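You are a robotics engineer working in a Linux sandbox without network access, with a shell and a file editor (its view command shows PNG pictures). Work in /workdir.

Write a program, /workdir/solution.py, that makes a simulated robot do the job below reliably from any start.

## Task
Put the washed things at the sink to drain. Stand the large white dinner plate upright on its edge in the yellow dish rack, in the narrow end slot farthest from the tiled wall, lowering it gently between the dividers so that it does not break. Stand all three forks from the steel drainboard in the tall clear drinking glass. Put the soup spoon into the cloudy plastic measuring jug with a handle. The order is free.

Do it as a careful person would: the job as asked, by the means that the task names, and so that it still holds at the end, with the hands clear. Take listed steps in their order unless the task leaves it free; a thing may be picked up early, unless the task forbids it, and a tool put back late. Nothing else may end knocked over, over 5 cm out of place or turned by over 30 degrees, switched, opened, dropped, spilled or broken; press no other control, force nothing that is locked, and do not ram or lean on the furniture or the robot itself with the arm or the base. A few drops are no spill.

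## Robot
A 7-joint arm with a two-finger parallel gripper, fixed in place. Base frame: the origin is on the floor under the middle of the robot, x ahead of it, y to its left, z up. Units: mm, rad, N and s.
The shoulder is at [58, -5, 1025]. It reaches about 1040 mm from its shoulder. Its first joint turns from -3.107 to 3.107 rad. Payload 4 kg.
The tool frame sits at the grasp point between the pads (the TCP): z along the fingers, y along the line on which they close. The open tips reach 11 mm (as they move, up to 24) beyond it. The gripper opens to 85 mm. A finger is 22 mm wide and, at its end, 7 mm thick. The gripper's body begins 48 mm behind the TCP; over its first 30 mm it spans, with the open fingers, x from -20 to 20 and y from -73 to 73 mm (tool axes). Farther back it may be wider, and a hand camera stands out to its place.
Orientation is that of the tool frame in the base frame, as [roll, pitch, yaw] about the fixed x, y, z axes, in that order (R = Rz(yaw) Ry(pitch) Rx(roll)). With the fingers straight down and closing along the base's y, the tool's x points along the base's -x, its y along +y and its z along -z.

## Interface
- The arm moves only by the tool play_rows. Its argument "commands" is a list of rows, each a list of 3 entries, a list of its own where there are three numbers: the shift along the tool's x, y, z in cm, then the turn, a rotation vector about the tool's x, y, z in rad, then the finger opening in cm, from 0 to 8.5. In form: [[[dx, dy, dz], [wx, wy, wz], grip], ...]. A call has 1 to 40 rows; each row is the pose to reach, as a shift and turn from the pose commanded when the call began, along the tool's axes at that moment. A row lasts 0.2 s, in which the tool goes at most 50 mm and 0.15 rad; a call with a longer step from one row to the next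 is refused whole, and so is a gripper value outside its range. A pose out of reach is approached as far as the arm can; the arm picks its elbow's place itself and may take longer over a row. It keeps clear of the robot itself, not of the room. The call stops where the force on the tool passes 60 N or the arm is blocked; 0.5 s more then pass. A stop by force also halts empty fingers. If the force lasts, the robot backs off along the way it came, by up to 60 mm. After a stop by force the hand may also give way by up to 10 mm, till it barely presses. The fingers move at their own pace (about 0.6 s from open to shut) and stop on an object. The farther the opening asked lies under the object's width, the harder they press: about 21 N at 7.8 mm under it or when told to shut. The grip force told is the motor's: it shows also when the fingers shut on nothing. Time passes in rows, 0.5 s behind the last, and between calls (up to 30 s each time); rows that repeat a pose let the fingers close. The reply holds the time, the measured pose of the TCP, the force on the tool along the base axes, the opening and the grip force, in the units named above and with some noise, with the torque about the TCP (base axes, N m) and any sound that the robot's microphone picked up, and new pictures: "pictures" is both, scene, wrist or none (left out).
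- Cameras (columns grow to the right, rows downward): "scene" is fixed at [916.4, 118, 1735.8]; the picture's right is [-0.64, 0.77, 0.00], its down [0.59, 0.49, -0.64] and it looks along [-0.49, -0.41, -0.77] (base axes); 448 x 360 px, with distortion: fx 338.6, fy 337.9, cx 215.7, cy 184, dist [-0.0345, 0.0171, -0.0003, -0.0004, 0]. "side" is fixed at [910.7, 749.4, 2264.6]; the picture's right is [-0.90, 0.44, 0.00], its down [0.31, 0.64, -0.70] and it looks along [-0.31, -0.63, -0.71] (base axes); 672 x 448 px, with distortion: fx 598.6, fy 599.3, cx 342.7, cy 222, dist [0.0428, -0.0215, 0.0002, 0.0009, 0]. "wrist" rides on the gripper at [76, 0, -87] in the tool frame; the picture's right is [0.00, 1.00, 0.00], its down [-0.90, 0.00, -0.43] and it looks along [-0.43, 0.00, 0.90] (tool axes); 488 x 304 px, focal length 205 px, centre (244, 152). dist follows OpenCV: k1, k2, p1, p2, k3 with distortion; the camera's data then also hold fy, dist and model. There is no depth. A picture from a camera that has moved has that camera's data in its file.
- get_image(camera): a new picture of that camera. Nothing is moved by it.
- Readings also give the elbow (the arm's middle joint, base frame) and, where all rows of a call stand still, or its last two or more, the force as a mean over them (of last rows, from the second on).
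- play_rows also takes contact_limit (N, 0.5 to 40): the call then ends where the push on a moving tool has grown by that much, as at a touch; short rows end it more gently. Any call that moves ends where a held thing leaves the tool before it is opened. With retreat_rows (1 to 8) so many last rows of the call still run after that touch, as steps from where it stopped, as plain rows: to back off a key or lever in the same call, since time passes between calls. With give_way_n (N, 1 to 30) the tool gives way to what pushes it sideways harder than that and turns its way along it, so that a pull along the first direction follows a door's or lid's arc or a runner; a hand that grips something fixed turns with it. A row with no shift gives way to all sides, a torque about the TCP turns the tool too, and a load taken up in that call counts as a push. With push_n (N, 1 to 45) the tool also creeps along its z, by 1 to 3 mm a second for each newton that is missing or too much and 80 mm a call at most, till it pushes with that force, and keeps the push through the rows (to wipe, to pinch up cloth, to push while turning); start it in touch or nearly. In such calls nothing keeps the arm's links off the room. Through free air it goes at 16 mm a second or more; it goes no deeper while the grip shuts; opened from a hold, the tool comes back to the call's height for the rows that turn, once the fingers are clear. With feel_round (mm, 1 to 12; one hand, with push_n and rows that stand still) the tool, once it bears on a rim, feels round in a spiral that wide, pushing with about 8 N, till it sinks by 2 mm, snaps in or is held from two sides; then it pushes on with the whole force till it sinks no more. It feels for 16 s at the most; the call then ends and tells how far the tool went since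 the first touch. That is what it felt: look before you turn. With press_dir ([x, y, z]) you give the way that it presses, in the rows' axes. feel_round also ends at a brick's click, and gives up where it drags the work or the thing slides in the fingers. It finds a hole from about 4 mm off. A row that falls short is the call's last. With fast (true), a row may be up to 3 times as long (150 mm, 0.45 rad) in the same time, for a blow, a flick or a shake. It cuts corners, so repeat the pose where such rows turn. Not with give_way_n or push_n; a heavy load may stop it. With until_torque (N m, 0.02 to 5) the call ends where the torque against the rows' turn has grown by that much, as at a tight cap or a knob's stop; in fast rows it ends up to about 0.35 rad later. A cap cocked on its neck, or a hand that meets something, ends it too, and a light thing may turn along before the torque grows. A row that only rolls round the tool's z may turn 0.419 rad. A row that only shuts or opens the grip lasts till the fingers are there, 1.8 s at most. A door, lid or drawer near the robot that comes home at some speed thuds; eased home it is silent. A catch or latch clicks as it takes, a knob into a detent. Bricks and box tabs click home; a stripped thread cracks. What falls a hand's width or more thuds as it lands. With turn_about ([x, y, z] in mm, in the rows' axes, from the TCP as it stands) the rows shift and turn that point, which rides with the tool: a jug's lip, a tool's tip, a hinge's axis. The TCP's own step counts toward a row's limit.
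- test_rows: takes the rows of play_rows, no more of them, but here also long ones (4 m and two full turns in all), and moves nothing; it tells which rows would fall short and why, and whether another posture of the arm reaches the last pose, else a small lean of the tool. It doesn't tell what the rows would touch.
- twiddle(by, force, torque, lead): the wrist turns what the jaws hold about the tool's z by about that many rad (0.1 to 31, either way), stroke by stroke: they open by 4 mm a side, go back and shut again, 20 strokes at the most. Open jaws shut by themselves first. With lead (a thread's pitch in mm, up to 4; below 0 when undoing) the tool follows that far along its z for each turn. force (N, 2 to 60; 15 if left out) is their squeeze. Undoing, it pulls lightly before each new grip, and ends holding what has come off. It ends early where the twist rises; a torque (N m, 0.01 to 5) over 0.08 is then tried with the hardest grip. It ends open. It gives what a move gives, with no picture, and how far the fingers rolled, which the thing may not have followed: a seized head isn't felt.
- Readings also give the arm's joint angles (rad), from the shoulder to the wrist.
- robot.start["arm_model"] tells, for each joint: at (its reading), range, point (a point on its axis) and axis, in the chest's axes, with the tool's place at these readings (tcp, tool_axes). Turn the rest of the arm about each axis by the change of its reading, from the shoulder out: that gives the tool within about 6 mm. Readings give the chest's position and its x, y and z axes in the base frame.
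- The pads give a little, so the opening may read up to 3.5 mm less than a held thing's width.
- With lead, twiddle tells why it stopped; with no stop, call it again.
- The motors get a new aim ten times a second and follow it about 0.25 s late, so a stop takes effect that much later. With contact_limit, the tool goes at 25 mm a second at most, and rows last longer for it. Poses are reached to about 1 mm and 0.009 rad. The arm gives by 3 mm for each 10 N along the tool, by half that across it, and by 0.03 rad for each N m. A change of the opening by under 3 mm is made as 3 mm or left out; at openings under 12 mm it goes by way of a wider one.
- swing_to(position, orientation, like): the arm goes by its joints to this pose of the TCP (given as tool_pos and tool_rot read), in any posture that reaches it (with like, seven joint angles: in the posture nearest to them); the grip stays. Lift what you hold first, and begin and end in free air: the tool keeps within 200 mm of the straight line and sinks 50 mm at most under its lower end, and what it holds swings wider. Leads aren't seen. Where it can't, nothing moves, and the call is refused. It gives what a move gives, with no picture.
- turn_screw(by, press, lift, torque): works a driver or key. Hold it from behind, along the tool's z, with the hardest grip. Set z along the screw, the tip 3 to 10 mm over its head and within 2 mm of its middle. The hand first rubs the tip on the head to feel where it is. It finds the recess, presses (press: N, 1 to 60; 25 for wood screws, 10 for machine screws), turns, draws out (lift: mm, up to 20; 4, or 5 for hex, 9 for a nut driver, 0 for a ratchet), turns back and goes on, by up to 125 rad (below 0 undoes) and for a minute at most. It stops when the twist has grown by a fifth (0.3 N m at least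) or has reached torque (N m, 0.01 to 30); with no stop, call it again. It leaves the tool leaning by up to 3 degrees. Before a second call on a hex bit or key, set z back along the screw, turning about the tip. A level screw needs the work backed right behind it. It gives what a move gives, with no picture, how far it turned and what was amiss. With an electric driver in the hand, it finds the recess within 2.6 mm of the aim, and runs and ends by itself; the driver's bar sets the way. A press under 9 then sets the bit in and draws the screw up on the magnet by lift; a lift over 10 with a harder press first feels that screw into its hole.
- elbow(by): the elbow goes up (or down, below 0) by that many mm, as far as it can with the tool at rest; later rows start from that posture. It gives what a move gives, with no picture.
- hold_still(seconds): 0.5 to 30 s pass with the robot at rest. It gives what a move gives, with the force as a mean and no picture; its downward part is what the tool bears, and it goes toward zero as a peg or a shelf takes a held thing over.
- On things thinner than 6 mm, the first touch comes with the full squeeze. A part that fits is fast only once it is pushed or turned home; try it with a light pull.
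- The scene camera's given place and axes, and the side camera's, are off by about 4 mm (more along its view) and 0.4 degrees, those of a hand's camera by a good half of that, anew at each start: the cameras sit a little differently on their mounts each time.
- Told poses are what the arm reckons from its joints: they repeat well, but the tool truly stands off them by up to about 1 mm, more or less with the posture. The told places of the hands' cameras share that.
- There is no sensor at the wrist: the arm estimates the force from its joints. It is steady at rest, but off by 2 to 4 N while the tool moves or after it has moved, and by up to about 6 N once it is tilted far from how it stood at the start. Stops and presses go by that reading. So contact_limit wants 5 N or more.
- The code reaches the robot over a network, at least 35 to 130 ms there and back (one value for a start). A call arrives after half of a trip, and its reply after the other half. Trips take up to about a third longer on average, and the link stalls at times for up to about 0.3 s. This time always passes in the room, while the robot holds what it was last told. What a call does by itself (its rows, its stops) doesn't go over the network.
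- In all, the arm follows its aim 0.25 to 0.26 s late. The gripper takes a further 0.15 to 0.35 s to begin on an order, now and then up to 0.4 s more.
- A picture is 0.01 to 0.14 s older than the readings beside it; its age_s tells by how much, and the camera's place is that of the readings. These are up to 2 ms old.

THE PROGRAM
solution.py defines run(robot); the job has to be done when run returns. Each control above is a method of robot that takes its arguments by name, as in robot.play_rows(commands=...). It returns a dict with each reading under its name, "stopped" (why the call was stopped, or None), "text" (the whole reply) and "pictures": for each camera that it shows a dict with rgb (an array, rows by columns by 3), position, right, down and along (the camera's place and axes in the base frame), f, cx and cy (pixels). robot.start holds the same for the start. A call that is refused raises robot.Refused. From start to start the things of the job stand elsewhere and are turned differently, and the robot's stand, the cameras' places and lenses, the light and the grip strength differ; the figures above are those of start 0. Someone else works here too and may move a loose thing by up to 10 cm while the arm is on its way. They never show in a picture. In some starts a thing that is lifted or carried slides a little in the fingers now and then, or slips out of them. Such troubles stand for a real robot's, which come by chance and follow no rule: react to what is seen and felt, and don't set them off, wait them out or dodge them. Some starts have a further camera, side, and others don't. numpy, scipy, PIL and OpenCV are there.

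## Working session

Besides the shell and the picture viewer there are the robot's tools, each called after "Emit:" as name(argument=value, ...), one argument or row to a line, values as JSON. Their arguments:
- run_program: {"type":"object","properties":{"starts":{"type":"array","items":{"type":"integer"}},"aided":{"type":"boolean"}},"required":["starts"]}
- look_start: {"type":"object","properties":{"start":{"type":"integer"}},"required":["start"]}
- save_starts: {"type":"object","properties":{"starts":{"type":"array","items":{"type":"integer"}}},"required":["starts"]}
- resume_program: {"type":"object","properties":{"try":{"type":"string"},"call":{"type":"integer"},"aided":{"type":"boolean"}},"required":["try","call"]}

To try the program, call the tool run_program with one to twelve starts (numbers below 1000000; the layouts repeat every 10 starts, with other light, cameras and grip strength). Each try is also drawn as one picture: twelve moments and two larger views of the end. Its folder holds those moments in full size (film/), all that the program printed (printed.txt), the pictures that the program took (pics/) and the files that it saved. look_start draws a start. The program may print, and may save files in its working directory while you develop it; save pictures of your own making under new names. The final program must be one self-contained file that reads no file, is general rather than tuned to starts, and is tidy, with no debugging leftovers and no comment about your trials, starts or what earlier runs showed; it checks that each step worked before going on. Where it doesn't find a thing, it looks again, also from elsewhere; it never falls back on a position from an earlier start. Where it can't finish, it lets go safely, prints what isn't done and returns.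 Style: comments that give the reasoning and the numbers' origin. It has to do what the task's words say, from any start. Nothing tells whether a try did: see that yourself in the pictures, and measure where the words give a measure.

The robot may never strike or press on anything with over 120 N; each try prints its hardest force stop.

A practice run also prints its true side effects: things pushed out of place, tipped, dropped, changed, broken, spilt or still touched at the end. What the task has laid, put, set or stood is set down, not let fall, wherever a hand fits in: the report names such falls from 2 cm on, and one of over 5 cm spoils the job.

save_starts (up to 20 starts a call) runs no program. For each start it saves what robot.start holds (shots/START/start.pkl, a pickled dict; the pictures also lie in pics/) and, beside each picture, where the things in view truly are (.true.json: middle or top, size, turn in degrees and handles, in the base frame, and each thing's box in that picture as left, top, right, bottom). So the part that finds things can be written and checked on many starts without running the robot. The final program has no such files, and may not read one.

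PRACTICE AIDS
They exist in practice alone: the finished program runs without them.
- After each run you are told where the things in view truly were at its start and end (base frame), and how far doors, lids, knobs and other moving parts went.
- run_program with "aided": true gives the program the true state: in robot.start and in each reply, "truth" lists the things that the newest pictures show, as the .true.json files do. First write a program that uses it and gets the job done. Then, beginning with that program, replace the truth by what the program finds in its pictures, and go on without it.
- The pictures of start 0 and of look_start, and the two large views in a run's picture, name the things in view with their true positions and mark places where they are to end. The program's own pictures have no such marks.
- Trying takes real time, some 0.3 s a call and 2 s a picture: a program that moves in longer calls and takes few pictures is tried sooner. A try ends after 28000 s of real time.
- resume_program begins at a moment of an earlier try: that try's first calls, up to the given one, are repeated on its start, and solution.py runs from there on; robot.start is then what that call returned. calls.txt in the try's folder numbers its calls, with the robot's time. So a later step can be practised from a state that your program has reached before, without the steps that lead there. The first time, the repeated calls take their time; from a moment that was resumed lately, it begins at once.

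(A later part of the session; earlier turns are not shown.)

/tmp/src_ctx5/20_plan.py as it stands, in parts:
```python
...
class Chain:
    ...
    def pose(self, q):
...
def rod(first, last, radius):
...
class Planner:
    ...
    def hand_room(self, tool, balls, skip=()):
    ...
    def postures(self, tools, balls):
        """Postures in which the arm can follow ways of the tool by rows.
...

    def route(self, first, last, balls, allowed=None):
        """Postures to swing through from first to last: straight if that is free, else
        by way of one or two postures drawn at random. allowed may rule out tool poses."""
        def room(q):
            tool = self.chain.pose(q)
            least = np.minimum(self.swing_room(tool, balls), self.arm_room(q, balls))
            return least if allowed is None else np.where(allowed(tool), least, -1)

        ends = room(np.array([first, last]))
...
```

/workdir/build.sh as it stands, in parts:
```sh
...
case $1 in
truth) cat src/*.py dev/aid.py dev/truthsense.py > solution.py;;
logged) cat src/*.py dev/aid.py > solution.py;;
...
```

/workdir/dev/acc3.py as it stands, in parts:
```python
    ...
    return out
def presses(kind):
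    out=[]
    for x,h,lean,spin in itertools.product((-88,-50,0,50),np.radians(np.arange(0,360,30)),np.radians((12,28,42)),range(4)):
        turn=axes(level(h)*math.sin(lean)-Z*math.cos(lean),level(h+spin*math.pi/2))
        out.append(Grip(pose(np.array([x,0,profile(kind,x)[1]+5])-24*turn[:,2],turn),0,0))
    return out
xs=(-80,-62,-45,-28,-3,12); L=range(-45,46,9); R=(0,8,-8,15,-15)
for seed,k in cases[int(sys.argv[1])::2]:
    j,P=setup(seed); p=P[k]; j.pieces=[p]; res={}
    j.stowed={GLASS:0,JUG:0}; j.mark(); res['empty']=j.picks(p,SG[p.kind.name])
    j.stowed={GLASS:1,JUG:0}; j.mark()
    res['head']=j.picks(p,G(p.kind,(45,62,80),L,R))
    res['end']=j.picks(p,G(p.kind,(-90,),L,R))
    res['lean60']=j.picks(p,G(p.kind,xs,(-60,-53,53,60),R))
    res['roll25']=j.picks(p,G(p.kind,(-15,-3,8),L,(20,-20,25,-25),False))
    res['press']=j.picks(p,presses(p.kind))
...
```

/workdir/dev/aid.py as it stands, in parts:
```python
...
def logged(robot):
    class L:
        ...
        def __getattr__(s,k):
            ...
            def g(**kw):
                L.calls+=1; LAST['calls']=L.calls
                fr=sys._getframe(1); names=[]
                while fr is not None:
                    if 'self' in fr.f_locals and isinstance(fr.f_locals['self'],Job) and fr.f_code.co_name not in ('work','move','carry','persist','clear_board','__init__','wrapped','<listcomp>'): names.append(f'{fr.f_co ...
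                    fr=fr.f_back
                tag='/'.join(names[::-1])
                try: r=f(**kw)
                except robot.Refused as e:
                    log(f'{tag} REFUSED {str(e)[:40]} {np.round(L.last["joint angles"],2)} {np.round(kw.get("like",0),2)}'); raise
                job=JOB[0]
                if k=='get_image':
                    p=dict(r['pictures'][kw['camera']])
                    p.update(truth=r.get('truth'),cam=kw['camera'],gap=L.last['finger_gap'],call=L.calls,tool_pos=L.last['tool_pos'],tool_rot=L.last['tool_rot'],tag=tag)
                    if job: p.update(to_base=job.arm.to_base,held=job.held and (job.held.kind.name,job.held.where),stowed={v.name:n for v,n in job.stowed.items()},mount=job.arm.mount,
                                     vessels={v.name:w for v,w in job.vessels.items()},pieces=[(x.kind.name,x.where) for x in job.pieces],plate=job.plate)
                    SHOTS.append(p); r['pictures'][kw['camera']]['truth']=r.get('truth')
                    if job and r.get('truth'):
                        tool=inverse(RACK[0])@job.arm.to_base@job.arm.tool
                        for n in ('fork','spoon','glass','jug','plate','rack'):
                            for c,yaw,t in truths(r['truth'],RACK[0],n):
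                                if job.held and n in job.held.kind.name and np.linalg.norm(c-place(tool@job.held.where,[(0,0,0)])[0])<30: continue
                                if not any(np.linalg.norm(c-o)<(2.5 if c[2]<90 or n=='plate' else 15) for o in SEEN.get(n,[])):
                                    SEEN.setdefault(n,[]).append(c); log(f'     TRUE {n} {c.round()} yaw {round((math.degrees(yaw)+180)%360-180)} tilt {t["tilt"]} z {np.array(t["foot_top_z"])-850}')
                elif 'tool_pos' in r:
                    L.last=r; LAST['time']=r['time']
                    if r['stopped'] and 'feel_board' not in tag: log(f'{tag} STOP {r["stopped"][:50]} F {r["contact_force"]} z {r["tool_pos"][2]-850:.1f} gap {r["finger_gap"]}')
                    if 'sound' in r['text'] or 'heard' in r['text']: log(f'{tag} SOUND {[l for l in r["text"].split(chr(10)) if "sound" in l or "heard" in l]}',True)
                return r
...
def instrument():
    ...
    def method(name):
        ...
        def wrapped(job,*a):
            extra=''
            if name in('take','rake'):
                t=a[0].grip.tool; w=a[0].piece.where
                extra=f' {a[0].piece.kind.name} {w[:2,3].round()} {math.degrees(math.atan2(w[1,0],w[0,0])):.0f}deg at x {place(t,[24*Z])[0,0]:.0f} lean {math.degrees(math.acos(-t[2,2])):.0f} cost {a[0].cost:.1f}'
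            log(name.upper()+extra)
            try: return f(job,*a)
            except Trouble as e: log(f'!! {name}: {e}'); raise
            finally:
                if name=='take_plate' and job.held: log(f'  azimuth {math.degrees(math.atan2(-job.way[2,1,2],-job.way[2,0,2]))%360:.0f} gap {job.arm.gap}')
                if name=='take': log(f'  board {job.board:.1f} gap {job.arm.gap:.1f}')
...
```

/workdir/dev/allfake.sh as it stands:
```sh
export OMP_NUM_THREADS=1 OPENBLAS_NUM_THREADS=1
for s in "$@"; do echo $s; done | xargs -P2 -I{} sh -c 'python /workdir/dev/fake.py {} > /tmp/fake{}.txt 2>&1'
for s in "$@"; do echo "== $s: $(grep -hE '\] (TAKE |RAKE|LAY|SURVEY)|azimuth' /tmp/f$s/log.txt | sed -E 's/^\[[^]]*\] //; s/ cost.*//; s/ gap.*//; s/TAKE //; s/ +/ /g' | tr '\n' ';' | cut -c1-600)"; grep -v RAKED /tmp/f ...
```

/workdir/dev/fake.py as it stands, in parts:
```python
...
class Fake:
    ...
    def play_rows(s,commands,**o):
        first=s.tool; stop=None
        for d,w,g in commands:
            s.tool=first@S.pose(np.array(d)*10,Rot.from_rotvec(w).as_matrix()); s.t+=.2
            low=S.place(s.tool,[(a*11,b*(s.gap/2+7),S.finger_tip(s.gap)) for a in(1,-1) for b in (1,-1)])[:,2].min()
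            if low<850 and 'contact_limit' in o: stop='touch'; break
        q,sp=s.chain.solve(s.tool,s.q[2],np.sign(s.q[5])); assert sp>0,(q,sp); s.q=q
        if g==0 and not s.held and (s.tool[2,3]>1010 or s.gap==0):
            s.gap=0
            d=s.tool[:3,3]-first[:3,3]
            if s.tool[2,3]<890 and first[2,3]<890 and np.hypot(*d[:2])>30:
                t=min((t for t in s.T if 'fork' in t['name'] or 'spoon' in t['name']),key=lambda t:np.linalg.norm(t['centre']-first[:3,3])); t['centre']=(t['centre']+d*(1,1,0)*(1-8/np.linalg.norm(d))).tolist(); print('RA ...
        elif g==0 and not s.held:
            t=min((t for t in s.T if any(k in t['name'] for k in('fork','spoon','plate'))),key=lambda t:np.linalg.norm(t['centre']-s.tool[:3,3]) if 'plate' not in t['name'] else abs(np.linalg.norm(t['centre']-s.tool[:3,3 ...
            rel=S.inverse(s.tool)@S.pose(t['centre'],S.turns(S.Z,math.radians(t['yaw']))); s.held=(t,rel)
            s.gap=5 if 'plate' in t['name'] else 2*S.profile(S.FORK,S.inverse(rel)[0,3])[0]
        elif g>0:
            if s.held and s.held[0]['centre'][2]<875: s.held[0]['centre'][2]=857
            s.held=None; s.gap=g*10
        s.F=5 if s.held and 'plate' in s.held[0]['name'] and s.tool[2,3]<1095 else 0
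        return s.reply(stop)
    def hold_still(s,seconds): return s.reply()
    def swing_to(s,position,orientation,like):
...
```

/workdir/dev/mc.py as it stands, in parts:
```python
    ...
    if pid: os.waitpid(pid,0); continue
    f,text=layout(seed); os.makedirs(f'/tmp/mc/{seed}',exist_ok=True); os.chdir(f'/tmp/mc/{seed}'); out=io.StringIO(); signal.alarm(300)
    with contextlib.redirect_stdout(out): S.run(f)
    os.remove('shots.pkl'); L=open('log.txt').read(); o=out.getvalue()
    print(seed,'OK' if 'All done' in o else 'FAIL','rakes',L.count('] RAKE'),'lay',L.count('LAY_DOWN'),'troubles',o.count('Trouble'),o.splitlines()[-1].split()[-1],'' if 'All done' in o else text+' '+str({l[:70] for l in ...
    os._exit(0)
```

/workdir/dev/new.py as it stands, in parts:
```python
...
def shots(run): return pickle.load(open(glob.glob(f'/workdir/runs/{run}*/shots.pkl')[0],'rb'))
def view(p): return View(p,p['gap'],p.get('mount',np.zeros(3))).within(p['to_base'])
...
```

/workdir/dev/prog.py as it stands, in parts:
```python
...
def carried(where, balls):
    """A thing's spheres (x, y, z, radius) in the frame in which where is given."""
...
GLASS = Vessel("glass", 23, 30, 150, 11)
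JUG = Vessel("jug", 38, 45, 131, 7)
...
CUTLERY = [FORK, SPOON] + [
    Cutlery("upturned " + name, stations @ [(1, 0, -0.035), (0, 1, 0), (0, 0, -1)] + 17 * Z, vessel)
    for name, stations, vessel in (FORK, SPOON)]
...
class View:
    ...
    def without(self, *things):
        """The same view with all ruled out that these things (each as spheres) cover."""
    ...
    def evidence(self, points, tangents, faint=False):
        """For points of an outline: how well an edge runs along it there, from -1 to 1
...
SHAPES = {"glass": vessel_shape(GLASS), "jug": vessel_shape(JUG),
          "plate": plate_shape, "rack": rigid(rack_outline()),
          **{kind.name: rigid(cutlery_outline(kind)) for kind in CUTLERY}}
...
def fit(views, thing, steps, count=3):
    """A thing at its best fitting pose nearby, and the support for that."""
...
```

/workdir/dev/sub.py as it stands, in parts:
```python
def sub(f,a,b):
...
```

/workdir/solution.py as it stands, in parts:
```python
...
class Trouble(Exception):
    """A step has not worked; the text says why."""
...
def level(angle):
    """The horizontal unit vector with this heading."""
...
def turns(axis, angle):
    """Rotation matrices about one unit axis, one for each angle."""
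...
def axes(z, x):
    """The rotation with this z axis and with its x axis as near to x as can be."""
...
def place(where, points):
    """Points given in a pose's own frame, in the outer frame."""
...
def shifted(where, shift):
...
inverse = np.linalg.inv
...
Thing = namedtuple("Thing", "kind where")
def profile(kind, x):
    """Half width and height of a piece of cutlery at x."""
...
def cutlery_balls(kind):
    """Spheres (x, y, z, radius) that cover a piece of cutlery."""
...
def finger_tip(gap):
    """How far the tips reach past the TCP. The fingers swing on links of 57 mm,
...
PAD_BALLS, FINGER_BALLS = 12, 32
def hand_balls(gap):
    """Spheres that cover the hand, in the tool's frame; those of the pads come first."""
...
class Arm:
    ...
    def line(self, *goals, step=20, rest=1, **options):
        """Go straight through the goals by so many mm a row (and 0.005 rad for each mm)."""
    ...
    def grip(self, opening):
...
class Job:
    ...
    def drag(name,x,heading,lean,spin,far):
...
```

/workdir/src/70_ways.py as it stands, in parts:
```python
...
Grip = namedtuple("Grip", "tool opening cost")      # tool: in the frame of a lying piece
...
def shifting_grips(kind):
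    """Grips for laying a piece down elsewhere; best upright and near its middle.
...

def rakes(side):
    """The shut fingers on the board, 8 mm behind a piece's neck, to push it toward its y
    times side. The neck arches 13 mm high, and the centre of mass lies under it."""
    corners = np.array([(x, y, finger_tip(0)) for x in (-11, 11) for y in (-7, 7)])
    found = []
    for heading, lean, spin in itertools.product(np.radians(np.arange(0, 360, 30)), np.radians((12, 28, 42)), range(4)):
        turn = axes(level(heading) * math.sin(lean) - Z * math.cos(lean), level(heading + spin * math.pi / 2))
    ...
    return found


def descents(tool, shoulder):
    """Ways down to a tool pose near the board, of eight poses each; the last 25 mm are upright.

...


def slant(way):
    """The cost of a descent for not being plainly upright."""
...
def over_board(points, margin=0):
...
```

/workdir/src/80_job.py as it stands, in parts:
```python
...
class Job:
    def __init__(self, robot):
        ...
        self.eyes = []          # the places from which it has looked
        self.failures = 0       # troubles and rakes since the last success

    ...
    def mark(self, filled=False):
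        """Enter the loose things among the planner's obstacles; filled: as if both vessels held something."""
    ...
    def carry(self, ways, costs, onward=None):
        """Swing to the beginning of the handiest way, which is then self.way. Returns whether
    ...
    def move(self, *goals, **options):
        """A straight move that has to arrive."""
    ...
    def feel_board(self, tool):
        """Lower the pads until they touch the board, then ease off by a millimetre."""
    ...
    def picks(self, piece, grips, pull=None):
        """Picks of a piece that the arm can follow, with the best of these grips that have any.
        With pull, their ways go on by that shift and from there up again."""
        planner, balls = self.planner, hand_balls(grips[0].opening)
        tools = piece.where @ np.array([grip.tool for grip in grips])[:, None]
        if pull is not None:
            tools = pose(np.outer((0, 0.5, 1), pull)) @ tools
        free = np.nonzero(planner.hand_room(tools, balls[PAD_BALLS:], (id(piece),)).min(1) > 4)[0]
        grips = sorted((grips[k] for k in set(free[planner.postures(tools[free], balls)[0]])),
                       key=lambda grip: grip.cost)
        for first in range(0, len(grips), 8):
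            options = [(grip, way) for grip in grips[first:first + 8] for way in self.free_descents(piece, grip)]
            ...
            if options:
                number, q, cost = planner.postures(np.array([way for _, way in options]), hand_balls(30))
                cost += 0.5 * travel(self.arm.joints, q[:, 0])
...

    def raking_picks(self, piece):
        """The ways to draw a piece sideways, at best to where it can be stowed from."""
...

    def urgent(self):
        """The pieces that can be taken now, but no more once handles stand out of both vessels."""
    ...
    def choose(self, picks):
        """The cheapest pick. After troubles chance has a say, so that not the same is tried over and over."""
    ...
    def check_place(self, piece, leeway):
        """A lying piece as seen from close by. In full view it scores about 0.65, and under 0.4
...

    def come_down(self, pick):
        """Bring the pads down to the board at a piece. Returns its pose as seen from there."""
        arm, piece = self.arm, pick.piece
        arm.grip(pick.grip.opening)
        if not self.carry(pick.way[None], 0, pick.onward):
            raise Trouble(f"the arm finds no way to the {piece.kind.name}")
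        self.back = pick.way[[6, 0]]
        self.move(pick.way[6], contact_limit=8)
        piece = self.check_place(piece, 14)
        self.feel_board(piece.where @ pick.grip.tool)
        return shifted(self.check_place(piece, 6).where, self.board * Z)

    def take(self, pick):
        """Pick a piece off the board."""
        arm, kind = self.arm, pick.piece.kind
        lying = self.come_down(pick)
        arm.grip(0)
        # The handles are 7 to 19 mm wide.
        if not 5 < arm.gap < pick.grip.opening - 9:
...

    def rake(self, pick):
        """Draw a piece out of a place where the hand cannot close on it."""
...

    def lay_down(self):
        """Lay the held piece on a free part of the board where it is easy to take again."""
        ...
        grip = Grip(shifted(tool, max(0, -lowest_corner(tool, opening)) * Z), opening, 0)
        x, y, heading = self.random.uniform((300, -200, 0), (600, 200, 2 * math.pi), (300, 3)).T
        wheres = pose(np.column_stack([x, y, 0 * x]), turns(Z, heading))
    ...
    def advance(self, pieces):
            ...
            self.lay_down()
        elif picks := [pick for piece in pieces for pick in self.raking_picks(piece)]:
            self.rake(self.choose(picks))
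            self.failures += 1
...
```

```bash
cd /workdir
cat > t.py <<'E'
import sys; sys.path.insert(0,'dev')
from sub import sub
def span(f,a,b,new):
    f='src/'+f; s=open(f).read(); i=s.index(a); j=s.index(b,i); open(f,'w').write(s[:i]+new+s[j:])
span('70_ways.py','def rakes(side)','def descents(','''def presses(kind):
    """The shut fingers with a level edge of their tips on a piece's back, to drag it.
    It keeps its heading best when pressed over its centre of mass, near x = 0."""
    corners = np.array([(x, y, finger_tip(0)) for x in (-11, 11) for y in (-7, 7)])
    grips = []
    for x, heading, lean, spin in itertools.product((-85, -50, 0, 50), np.radians(np.arange(0, 360, 30)),
                                                    np.radians((12, 28, 42)), range(4)):
        turn = axes(level(heading) * math.sin(lean) - Z * math.cos(lean), level(heading + spin * math.pi / 2))
        tips = corners @ turn.T
        edge = tips[np.argsort(tips[:, 2])[:2]].mean(0)
        grips.append(Grip(pose((x, 0, profile(kind, x)[1]) - edge, turn), 0, lean + abs(x) / 40))
    return grips


''')
sub('20_plan.py','''    def route(self''','''    def sieve(self, tools, opening, skip=()):
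        """The numbers of those ways near the board that the arm can follow, with room for all
        of the hand but its pads. It spares most of them a closer check."""
        balls = hand_balls(opening)
        free = np.nonzero(self.hand_room(tools, balls[PAD_BALLS:], skip).min(1) > 4)[0]
        return np.unique(free[self.postures(tools[free], balls)[0]])

    def route(self''')
span('80_job.py','        planner, balls = self.planner, hand_balls(grips[0].opening)','        for first in range','''        tools = piece.where @ np.array([grip.tool for grip in grips])[:, None]
        if pull is not None:
            tools = pose(np.outer((0, 0.5, 1), pull)) @ tools
        numbers = self.planner.sieve(tools, min(grip.opening for grip in grips), (id(piece),))
        grips = sorted((grips[k] for k in numbers), key=lambda grip: grip.cost)
''')
sub('80_job.py','number, q, cost = planner.postures(np.array([way for','number, q, cost = self.planner.postures(np.array([way for')
span('80_job.py','    def raking_picks','    def urgent','''    def dragging_picks(self, piece):
        """The ways to drag a piece, at best to where it can be taken from, else toward the arm."""
        planner, found, kind = self.planner, [], piece.kind
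        planner.obstacles.pop(id(piece))
        for heading, far in itertools.product(np.radians(np.arange(0, 360, 30)), (40, 80, 130)):
            pull = far * piece.where[:3, :3] @ level(heading)
            path = pose(np.linspace(0, 1, 9)[:, None] * pull) @ piece.where
            room = planner.hand_room(path, cutlery_balls(kind), ("counter",))
            if room.min() > min(3, room[0] - 1) and over_board(place(path[-1], [100 * X, -100 * X]), 10).all():
                if picks := self.picks(piece, presses(kind), pull):
                    ease = min((pick.cost for pick in self.picks(Thing(kind, path[-1]), shifting_grips(kind))), default=12)
                    ease += np.linalg.norm(path[-1, :3, 3] - planner.chain.points[1]) / 60 - min(room[-1], 30) / 15
                    found += [pick._replace(onward=None, cost=pick.cost + ease) for pick in picks]
        self.mark()
        return found

''')
span('80_job.py','    def come_down','        arm.grip(0)\n        # The handles','''    def come_down(self, pick):
        """Bring the hand to 25 mm over its place at a piece. Returns the piece as seen from there."""
        self.arm.grip(pick.grip.opening)
        if not self.carry(pick.way[None], 0, pick.onward):
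            raise Trouble(f"the arm finds no way to the {pick.piece.kind.name}")
        self.back = pick.way[[6, 0]]
        self.move(pick.way[6], contact_limit=8)
        return self.check_place(pick.piece, 14)

    def take(self, pick):
        """Pick a piece off the board."""
        arm, kind = self.arm, pick.piece.kind
        piece = self.come_down(pick)
        self.feel_board(piece.where @ pick.grip.tool)
        lying = shifted(self.check_place(piece, 6).where, self.board * Z)
''')
span('80_job.py','    def rake(self','    def lay_down','''    def drag(self, pick):
        """Draw a piece out of a place where the hand cannot close on it. Pressed with 10 N,
        it clings to the pads and slides on the steel. The next survey shows how far it came."""
        arm = self.arm
        tool = self.come_down(pick).where @ pick.grip.tool
        self.move(shifted(tool, 10 * Z), contact_limit=8)
        if arm.line(shifted(tool, -7 * Z), step=1, contact_limit=5):
            raise Trouble(f"the fingers do not find the {pick.piece.kind.name}")
        ahead, *up = pick.way[[9, 10, -1]] @ inverse(pick.way[7]) @ arm.aim
        self.move(arm.aim, ahead, step=8, push_n=10, press_dir=(-arm.aim[2, :3]).tolist())
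        self.back, self.pieces = up, []
        self.move(*up, step=10)

''')
span('80_job.py','        x, y, heading = self.random.uniform((300, -200','        again = ','''        x, y, heading = self.random.uniform((300, -200, 0), (600, 200, 2 * math.pi), (1500, 3)).T
        wheres = pose(np.column_stack([x, y, 0 * x]), turns(Z, heading))
        rooms = self.planner.hand_room(wheres, cutlery_balls(kind), ("counter",))
        fine = np.nonzero((rooms > 20) & over_board(place(wheres, [100 * X, -100 * X]), 20).all(-1))[0]
        fine = fine[self.planner.sieve(wheres[fine, None] @ grip.tool, opening)][:50]
        spots = [Thing(kind, where) for where in wheres[fine]]
''')
sub('80_job.py','''self.raking_picks(piece)]:
            self.rake(self.choose(picks))''','''self.dragging_picks(piece)]:
            self.drag(self.choose(picks))''')
sub('80_job.py','troubles and rakes since','troubles and drags since')
s=open('dev/aid.py').read().replace("'rake'","'drag'").replace("lean {math.degrees(math.acos(-t[2,2])):.0f} cost","lean {math.degrees(math.acos(-t[2,2])):.0f} roll {math.degrees(math.asin(t[2,1])):.0f} slant {slant(a[0].way):.1f}{(a[0].way[9,:2,3]-a[0].way[7,:2,3]).round() if name==\"drag\" else \"\"} cost").replace("'feel_board' not in tag","'feel_board' not in tag"); open('dev/aid.py','w').write(s)
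s=open('dev/fake.py').read()
s=s.replace("if low<850 and 'contact_limit' in o: stop='touch'; break","if low<850+(6.5 if s.gap==0 else 0) and 'contact_limit' in o: stop='touch'; break")
s=s.replace("            if low<850","            if s.gap==0 and len(commands)>15 and low<862 and o.get('contact_limit')==5: stop='touch'; break\n            if low<850").replace("850+(6.5 if s.gap==0 else 0)","850")
s=s.replace("if s.tool[2,3]<890 and first[2,3]<890 and np.hypot(*d[:2])>30:","if 'push_n' in o:").replace("*(1-8/np.linalg.norm(d))","")
s=s.replace("key=lambda t:np.linalg.norm(t['centre']-first[:3,3]))","key=lambda t:s.dist(t,first))").replace("key=lambda t:np.linalg.norm(t['centre']-s.tool[:3,3]) if 'plate' not in","key=lambda t:s.dist(t,s.tool) if 'plate' not in")
s=s.replace("    def hold_still","    def dist(s,t,tool):\n        d=90*S.level(math.radians(t['yaw'])); return S.rod(t['centre']-d,t['centre']+d,0)(S.place(tool,[22*S.Z]))[0]\n    def hold_still")
open('dev/fake.py','w').write(s)
for f in ('dev/mc.py','dev/sum.sh','dev/allfake.sh'):
    s=open(f).read().replace("'] RAKE'","'] DRAG'").replace("|RAKE|","|DRAG|"); open(f,'w').write(s)
s=open('dev/access.py').read().replace('raking_picks','dragging_picks'); open('dev/access.py','w').write(s)
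E
python t.py && ./build.sh truth && cp solution.py /tmp/mc/ && time bash dev/allfake.sh 0 1 2 3 4 5 6 7 8 9
```

```text
== 0: SURVEY;fork [ 470. -130.] -177deg at x -3 lean 0 roll 0 slant 0.0;LAY_DOWN;fork [480. -18.] 113deg at x -54 lean 42 roll 0 slant 0.0;fork [552. 32.] -85deg at x -3 lean 0 roll 0 slant 0.3;LAY_DOWN;fork [505. -3.] 96deg at x -54 lean 42 roll 0 slant 0.0;fork [608. -65.] -87deg at x -3 lean 8 roll 8 slant 0.3;LAY_DOWN;fork [ 512. -133.] 6deg at x -54 lean 42 roll 0 slant 0.3;spoon [ 474. -192.] 0deg at x -55 lean 35 roll 0 slant 0.0;SURVEY; azimuth 227;
      1 All done.
      1 [287 t346] END pictures 63 cpu 48
== 1: SURVEY;fork [371. 18.] -39deg at x -3 lean 0 roll 0 slant 0.0;LAY_DOWN;fork [461. -35.] -39deg at x -54 lean 42 roll 0 slant 0.4;fork [511. 117.] -83deg at x -5 lean 18 roll 0 slant 0.0;LAY_DOWN;fork [414. 23.] -30deg at x -55 lean 35 roll 0 slant 0.3;fork [609. -54.] 101deg at x 11 lean 9 roll 0 slant 0.3;LAY_DOWN;fork [438. 66.] 9deg at x -54 lean 42 roll 0 slant 0.0;spoon [ 431. -158.] 15deg at x -3 lean 0 roll 0 slant 0.0;LAY_DOWN;spoon [437. 115.] 37deg at x -55 lean 35 roll 0 slant 0.0;SURVEY; azimuth 227;
      1 All done.
      1 [287 t326] END pictures 65 cpu 44
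== 2: SURVEY;fork [420. 161.] 56deg at x -54 lean 42 roll 0 slant 0.0;fork [ 467. -100.] 176deg at x -3 lean 0 roll 0 slant 0.0;LAY_DOWN;fork [451. 28.] 6deg at x -54 lean 42 roll 0 slant 0.0;fork [612. -96.] 87deg at x -3 lean 8 roll -8 slant 0.3;LAY_DOWN;fork [426. 25.] -17deg at x -54 lean 42 roll 0 slant 0.4;spoon [ 475. -192.] 0deg at x -3 lean 0 roll 0 slant 0.0;LAY_DOWN;spoon [476. 105.] 32deg at x -55 lean 35 roll 0 slant 0.0;SURVEY; azimuth 227;
      1 All done.
      1 [266 t312] END pictures 63 cpu 37
== 3: SURVEY;fork [593. 71.] 58deg at x -54 lean 42 roll 0 slant 0.0;fork [ 386. -129.] 1deg at x -3 lean 0 roll 0 slant 0.0;LAY_DOWN;fork [444. 121.] 120deg at x -55 lean 35 roll 0 slant 0.0;fork [477. -62.] 0deg at x -3 lean 0 roll 0 slant 0.0;LAY_DOWN;fork [443. 139.] 0deg at x -54 lean 42 roll 0 slant 0.0;spoon [ 480. -216.] 8deg at x -3 lean 0 roll 0 slant 0.0;LAY_DOWN;spoon [524. 76.] -12deg at x -54 lean 42 roll 0 slant 0.0;SURVEY; azimuth 227;
      1 All done.
      1 [266 t303] END pictures 63 cpu 36
== 4: SURVEY;fork [584. 68.] 30deg at x -54 lean 42 roll 0 slant 0.0;fork [ 569. -158.] 12deg at x -54 lean 42 roll 0 slant 0.4;fork [421. 23.] -103deg at x -3 lean 0 roll 0 slant 0.0;LAY_DOWN;fork [ 567. -107.] -62deg at x -55 lean 35 roll 0 slant 0.6;spoon [ 353. -223.] 176deg at x -55 lean 35 roll 0 slant 0.0;SURVEY; azimuth 227;
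      1 All done.
      1 [238 t278] END pictures 59 cpu 29
== 5: SURVEY;fork [477. 2.] 0deg at x -56 lean 28 roll 0 slant 0.0;fork [477. -63.] 0deg at x -3 lean 0 roll 0 slant 0.3;LAY_DOWN;fork [548. -21.] 45deg at x -54 lean 42 roll 0 slant 0.0;fork [ 634. -139.] -71deg at x -79 lean 9 roll 0 slant 0.4;LAY_DOWN;fork [516. -28.] -31deg at x -54 lean 42 roll 0 slant 0.4;spoon [ 474. -193.] 0deg at x -54 lean 42 roll 0 slant 0.4;SURVEY; azimuth 227;
      1 All done.
      1 [256 t294] END pictures 61 cpu 48
== 6: SURVEY;fork [554. 12.] -1deg at x -54 lean 42 roll 0 slant 0.0;fork [477. -62.] 0deg at x -54 lean 42 roll 0 slant 0.0;fork [ 477. -127.] 0deg at x -3 lean 0 roll 0 slant 0.0;LAY_DOWN;fork [425. -17.] -9deg at x -55 lean 35 roll 0 slant 0.0;spoon [ 474. -193.] 0deg at x -3 lean 0 roll 0 slant 0.0;LAY_DOWN;spoon [455. -57.] -12deg at x -54 lean 42 roll 0 slant 0.0;SURVEY; azimuth 227;
      1 All done.
      1 [248 t278] END pictures 61 cpu 41
== 7: SURVEY;fork [536. 83.] 69deg at x -54 lean 42 roll 0 slant 0.0;fork [338. 16.] -149deg at x -3 lean 0 roll 0 slant 0.0;LAY_DOWN;fork [429. 43.] 3deg at x -55 lean 35 roll 0 slant 0.0;fork [ 477. -129.] 0deg at x -3 lean 0 roll 0 slant 0.4;LAY_DOWN;fork [534. 4.] 55deg at x -55 lean 35 roll 0 slant 0.0;spoon [ 474. -193.] 0deg at x -3 lean 0 roll 0 slant 0.0;LAY_DOWN;spoon [511. 45.] 12deg at x -54 lean 42 roll 0 slant 0.0;SURVEY; azimuth 227;
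      1 All done.
      1 [270 t307] END pictures 63 cpu 41
== 8: SURVEY;fork [342. -22.] 178deg at x -56 lean 28 roll 0 slant 0.0;fork [431. -81.] -171deg at x -3 lean 0 roll 0 slant 0.0;LAY_DOWN;fork [425. -33.] 130deg at x -55 lean 35 roll 0 slant 0.0;fork [584. 146.] -142deg at x -5 lean 18 roll 0 slant 0.2;LAY_DOWN;fork [495. -15.] -34deg at x -55 lean 35 roll 0 slant 0.3;spoon [ 474. -193.] 0deg at x -3 lean 0 roll 0 slant 0.0;LAY_DOWN;spoon [515. -36.] 11deg at x -54 lean 42 roll 0 slant 0.0;SURVEY; azimuth 227;
      1 All done.
      1 [273 t319] END pictures 63 cpu 41
== 9: SURVEY;fork [ 511. -129.] 9deg at x -56 lean 28 roll 0 slant 0.0;fork [375. 131.] 144deg at x -3 lean 0 roll 0 slant 0.3;LAY_DOWN;fork [441. 111.] 3deg at x -54 lean 42 roll 0 slant 0.0;fork [618. 182.] 100deg at x -1 lean 23 roll -15 slant 0.3;LAY_DOWN;fork [551. 182.] 99deg at x -55 lean 35 roll 0 slant 0.3;spoon [ 474. -193.] 0deg at x -3 lean 0 roll 0 slant 0.0;LAY_DOWN;spoon [ 459. -186.] 13deg at x -54 lean 42 roll 0 slant 0.4;SURVEY; azimuth 227;
      1 All done.
      1 [271 t314] END pictures 63 cpu 31
real	3m28.174s
user	6m32.317s
sys	0m9.488s
```

```bash
cd /workdir && export OMP_NUM_THREADS=1 OPENBLAS_NUM_THREADS=1; sed -i 's/signal.alarm(300)/signal.alarm(500)/' dev/mc.py; (for s in 0 15 27 35 41 42 45; do python dev/mc.py $s $((s+1)); done > /tmp/a.txt 2>&1 & for s in 47 59 69 81 85 95 17 44; do python dev/mc.py $s $((s+1)); done > /tmp/b.txt 2>&1; wait); cat /tmp/a.txt /tmp/b.txt | cut -c1-400
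```

```text
Still running in the background as job /tmp/bash_jobs.1000/eb1cafa5a46b (pid 6379).
```

```bash
cat /tmp/a.txt /tmp/b.txt | cut -c1-400; for s in 0 15 27 41 42 47 81 85 95; do echo "== $s"; grep -hE '\] (DRAG)|!!' /tmp/mc/$s/log.txt | cut -c1-150; done
```

```text
0 FAIL rakes 4 lay 2 troubles 12 125 glass [ 318. -204.] -174; jug [493. 132.] 157; fork [340.  85.] -117; fork [493. -93.] -5; fork [606. 172.] -51; spoon [557.  36.] -170 {'Not done: 2 of 3 forks put into the glass; 1 of 1 spoon put into the j', '[670 t783] END pictures 198 cpu 125', 'Trouble: the hand cannot get at the cutlery that is left.'}
15 OK rakes 1 lay 4 troubles 0 129 
27 OK rakes 1 lay 1 troubles 0 44 
35 OK rakes 0 lay 3 troubles 0 59 
41 OK rakes 1 lay 4 troubles 0 72 
42 OK rakes 2 lay 4 troubles 0 94 
45 OK rakes 0 lay 1 troubles 0 34 
47 FAIL rakes 0 lay 3 troubles 12 114 glass [386. -87.] -143; jug [561.  70.] -108; fork [390.  34.] -158; fork [ 525. -125.] -171; fork [359. 177.] -5; spoon [634. 130.] 109 {'[543 t621] END pictures 156 cpu 114', 'Trouble: the hand cannot get at the cutlery that is left.', 'Not done: 3 of 3 forks put into the glass; 0 of 1 spoon put into the j'}
59 OK rakes 0 lay 4 troubles 0 60 
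69 OK rakes 0 lay 3 troubles 0 53 
81 FAIL rakes 0 lay 1 troubles 12 124 glass [310.  36.] 40; jug [412. 121.] -12; fork [ 360. -107.] -164; fork [637. -85.] 71; fork [343. 192.] -168; spoon [ 421. -164.] -173 {'Not done: 2 of 3 forks put into the glass; 1 of 1 spoon put into the j', 'Trouble: the hand cannot get at the cutlery that is left.', '[510 t606] END pictures 152 cpu 124'}
85 OK rakes 1 lay 3 troubles 0 56 
95 FAIL rakes 0 lay 3 troubles 12 122 glass [ 408. -153.] -43; jug [402. 113.] -122; fork [571. 112.] -30; fork [565. -70.] 116; fork [369. -69.] -7; spoon [332. 168.] -142 {'Not done: 3 of 3 forks put into the glass; 0 of 1 spoon put into the j', 'Trouble: the hand cannot get at the cutlery that is left.', '[537 t648] END pictures 156 cpu 122'}
17 OK rakes 1 lay 4 troubles 0 149 
44 OK rakes 1 lay 3 troubles 0 89 
== 0
[107 t120] DRAG fork [606. 172.] -51deg at x 50 lean 28 roll 0 slant 0.3[  6. -40.] cost 27.7
[149 t177] DRAG fork [612. 132.] -51deg at x 50 lean 28 roll 0 slant 0.3[-6. 40.] cost 27.2
[187 t225] DRAG fork [606. 172.] -51deg at x 50 lean 28 roll 0 slant 0.3[  6. -40.] cost 27.8
[225 t274] DRAG fork [612. 132.] -51deg at x 50 lean 28 roll 0 slant 0.3[-6. 40.] cost 28.4
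== 15
[128 t162] DRAG fork [458. 145.] 149deg at x 45 lean 28 roll 0 slant 0.0[-68.  41.] cost 15.6
== 27
[89 t107] DRAG fork [332. 198.] -35deg at x -55 lean 28 roll -28 slant 0.4[40. -3.] cost 17.9
== 41
[169 t196] DRAG spoon [619. 173.] -73deg at x -88 lean 42 roll 42 slant 0.0[-29.  27.] cost 21.7
== 42
[136 t152] DRAG fork [627. -20.] 102deg at x -46 lean 42 roll -0 slant 0.3[  8. -39.] cost 25.1
[173 t202] DRAG fork [635. -59.] 102deg at x 4 lean 42 roll -0 slant 0.3[-25. -76.] cost 13.3
== 47
== 81
== 85
[106 t125] DRAG fork [633. 183.] -105deg at x 42 lean 42 roll 0 slant 0.3[-11. -39.] cost 17.5
== 95
```

```bash
cd /workdir && for d in runs/01[0134]*; do [ -f $d/log.txt ] || continue; echo "== $d"; awk '/TRUE (jug|glass|plate|rack)/{n=$4; if (seen[n]++ && (n!="plate" || !pl)) print prev " >>> " $0} /TAKE_PLATE/{pl=1} /\] [A-Z]/{prev=$0} /no longer/{print}' $d/log.txt | cut -c1-220; done
```

```text
== runs/011_start40
== runs/011_start45
== runs/011_start49
[126 t309] !! take: the fork is no longer where it was
[153 t370] !! take: the fork is no longer where it was
[182 t434] !! take: the fork is no longer where it was
[211 t498] !! take: the fork is no longer where it was
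[247 t584] !! take: the fork is no longer where it was
[279 t654] !! take: the fork is no longer where it was
[311 t727] !! take: the fork is no longer where it was
== runs/013_start51
[186 t470] !! take: the fork is no longer where it was
== runs/013_start52
[103 t249] !! take: the fork is no longer where it was
== runs/013_start53
[6 t10] SURVEY >>> [17 t36]      TRUE jug [395.  33.  65.] yaw -178 tilt 0 z [  0. 130.]
== runs/013_start54
[69 t157] !! take: the fork is no longer where it was
== runs/013_start59
[63 t137] !! take: the fork is no longer where it was
== runs/014_start65
[145 t350] !! take: the fork is no longer where it was
== runs/014_start66
[64 t148] !! take: the fork is no longer where it was
== runs/014_start67
== runs/014_start68
[50 t128] !! take: the fork is no longer where it was
== runs/014_start69
```

```bash
cd /workdir && cat dev/new.py; ls runs/013_start51 | head; ls -la runs/013_start51/shots.pkl
```

```text
"""helpers for runs of the perceiving program"""
import sys,pickle,glob; sys.path.insert(0,'/workdir/dev')
import numpy as np,cv2,math
import prog as S
from prog import *
np.set_printoptions(suppress=True,linewidth=200,precision=2)
def shots(run): return pickle.load(open(glob.glob(f'/workdir/runs/{run}*/shots.pkl')[0],'rb'))
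def view(p): return View(p,p['gap'],p.get('mount',np.zeros(3))).within(p['to_base'])
def show(v,k=2,gain=None):
    im=v.rgb*(gain or 110/max(np.median(v.rgb),20)*0.7)
    return cv2.resize(np.clip(im,0,255).astype(np.uint8)[...,::-1],None,fx=k,fy=k,interpolation=cv2.INTER_CUBIC)
def draw(im,v,name,where,k=2):
    sh=SHAPES[name](where,v.eye); m,c=v.evidence(*sh)
    for (x,y),a,b in zip((v.pixels(sh[0])+.5)*k,m,c): cv2.circle(im,(int(x),int(y)),1,(255,0,0) if b<.5 else (0,255,0) if a>.4 else (0,0,255),-1)
    return im
def label(im,t): cv2.putText(im,t,(4,14),0,.5,(0,255,255),1); return im
def sheet(ims,cols,path='/workdir/viz/a.png'):
    ims=list(ims); h=max(i.shape[0] for i in ims); w=max(i.shape[1] for i in ims)
    out=np.zeros((h*math.ceil(len(ims)/cols),w*cols,3),np.uint8)
    for n,i in enumerate(ims): out[n//cols*h:n//cols*h+i.shape[0],n%cols*w:n%cols*w+i.shape[1]]=i
    cv2.imwrite(path,out)
calls.txt
film
film.png
log.txt
pics
printed.txt
shots.pkl
solution.py
-rw-r--r-- 1 agent agent 32184613 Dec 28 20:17 runs/013_start51/shots.pkl
```

```bash
cd /workdir && cat > t2.py <<'E'
import sys; sys.path.insert(0,'dev')
from new import *
import collections
rng=np.random.default_rng(0); K={k.name:k for k in CUTLERY}; rows=[]
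for run in sys.argv[1:]:
  for p in shots(run):
    if p['cam']!='wrist' or len(p.get('vessels',{}))<2 or 'plate' in p['tag'] or 'survey' in p['tag']: continue
    v=view(p)
    if p['held']: v=v.without(carried(v.tool@p['held'][1],cutlery_balls(K[p['held'][0]])))
    for V in (JUG,GLASS):
        w=p['vessels'][V.name]; out=[]
        for sh in (0,rng.uniform(30,100)):
            ww=shifted(w,sh*level(rng.uniform(0,6.3)))
            out+=[v.evidence(*SHAPES[V.name](ww,v.eye))[1].mean(),fit([v],Thing(V,ww),(1.5,1.5,0,0,0,0),5)[1]]
        rows.append((V.name,p['tag'].split('/')[-1],*out))
pickle.dump(rows,open('/tmp/rows_'+sys.argv[1]+'.pkl','wb'))
E
export OMP_NUM_THREADS=1 OPENBLAS_NUM_THREADS=1
(python t2.py 013_start51 013_start52 013_start53 013_start54 013_start59 & python t2.py 014_start65 014_start66 014_start67 014_start68 014_start69; wait); python - <<'E'
import pickle,glob,numpy as np
np.set_printoptions(precision=2,suppress=True)
rows=sum((pickle.load(open(f,'rb')) for f in glob.glob('/tmp/rows_*.pkl')),[])
for n in('jug','glass'):
  for tag in sorted({r[1] for r in rows}):
    a=np.array([r[2:] for r in rows if r[0]==n and r[1]==tag]); t=a[a[:,0]>.6,1]; f=a[a[:,2]>.6,3]
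    print(n,tag,len(a),'shown',len(t),'true',np.percentile(t,[0,5,20,50]) if len(t) else '', 'false',np.percentile(f,[50,80,95,100]) if len(f) else '')
E
```

```text
jug check_place 185 shown 0 true  false [0.09 0.09 0.09 0.09]
jug check_seat 134 shown 64 true [0.43 0.48 0.54 0.58] false [0.05 0.12 0.21 0.31]
jug peer 45 shown 22 true [0.41 0.42 0.48 0.55] false [0.08 0.16 0.25 0.28]
jug stow 40 shown 20 true [0.49 0.49 0.5  0.54] false [0.04 0.11 0.16 0.3 ]
glass check_place 185 shown 0 true  false 
glass check_seat 134 shown 8 true [0.4  0.4  0.41 0.48] false [0.08 0.1  0.15 0.15]
glass peer 45 shown 36 true [0.24 0.3  0.42 0.47] false [0.11 0.15 0.23 0.29]
glass stow 40 shown 11 true [0.46 0.46 0.47 0.51] false [0.1  0.15 0.17 0.17]
```

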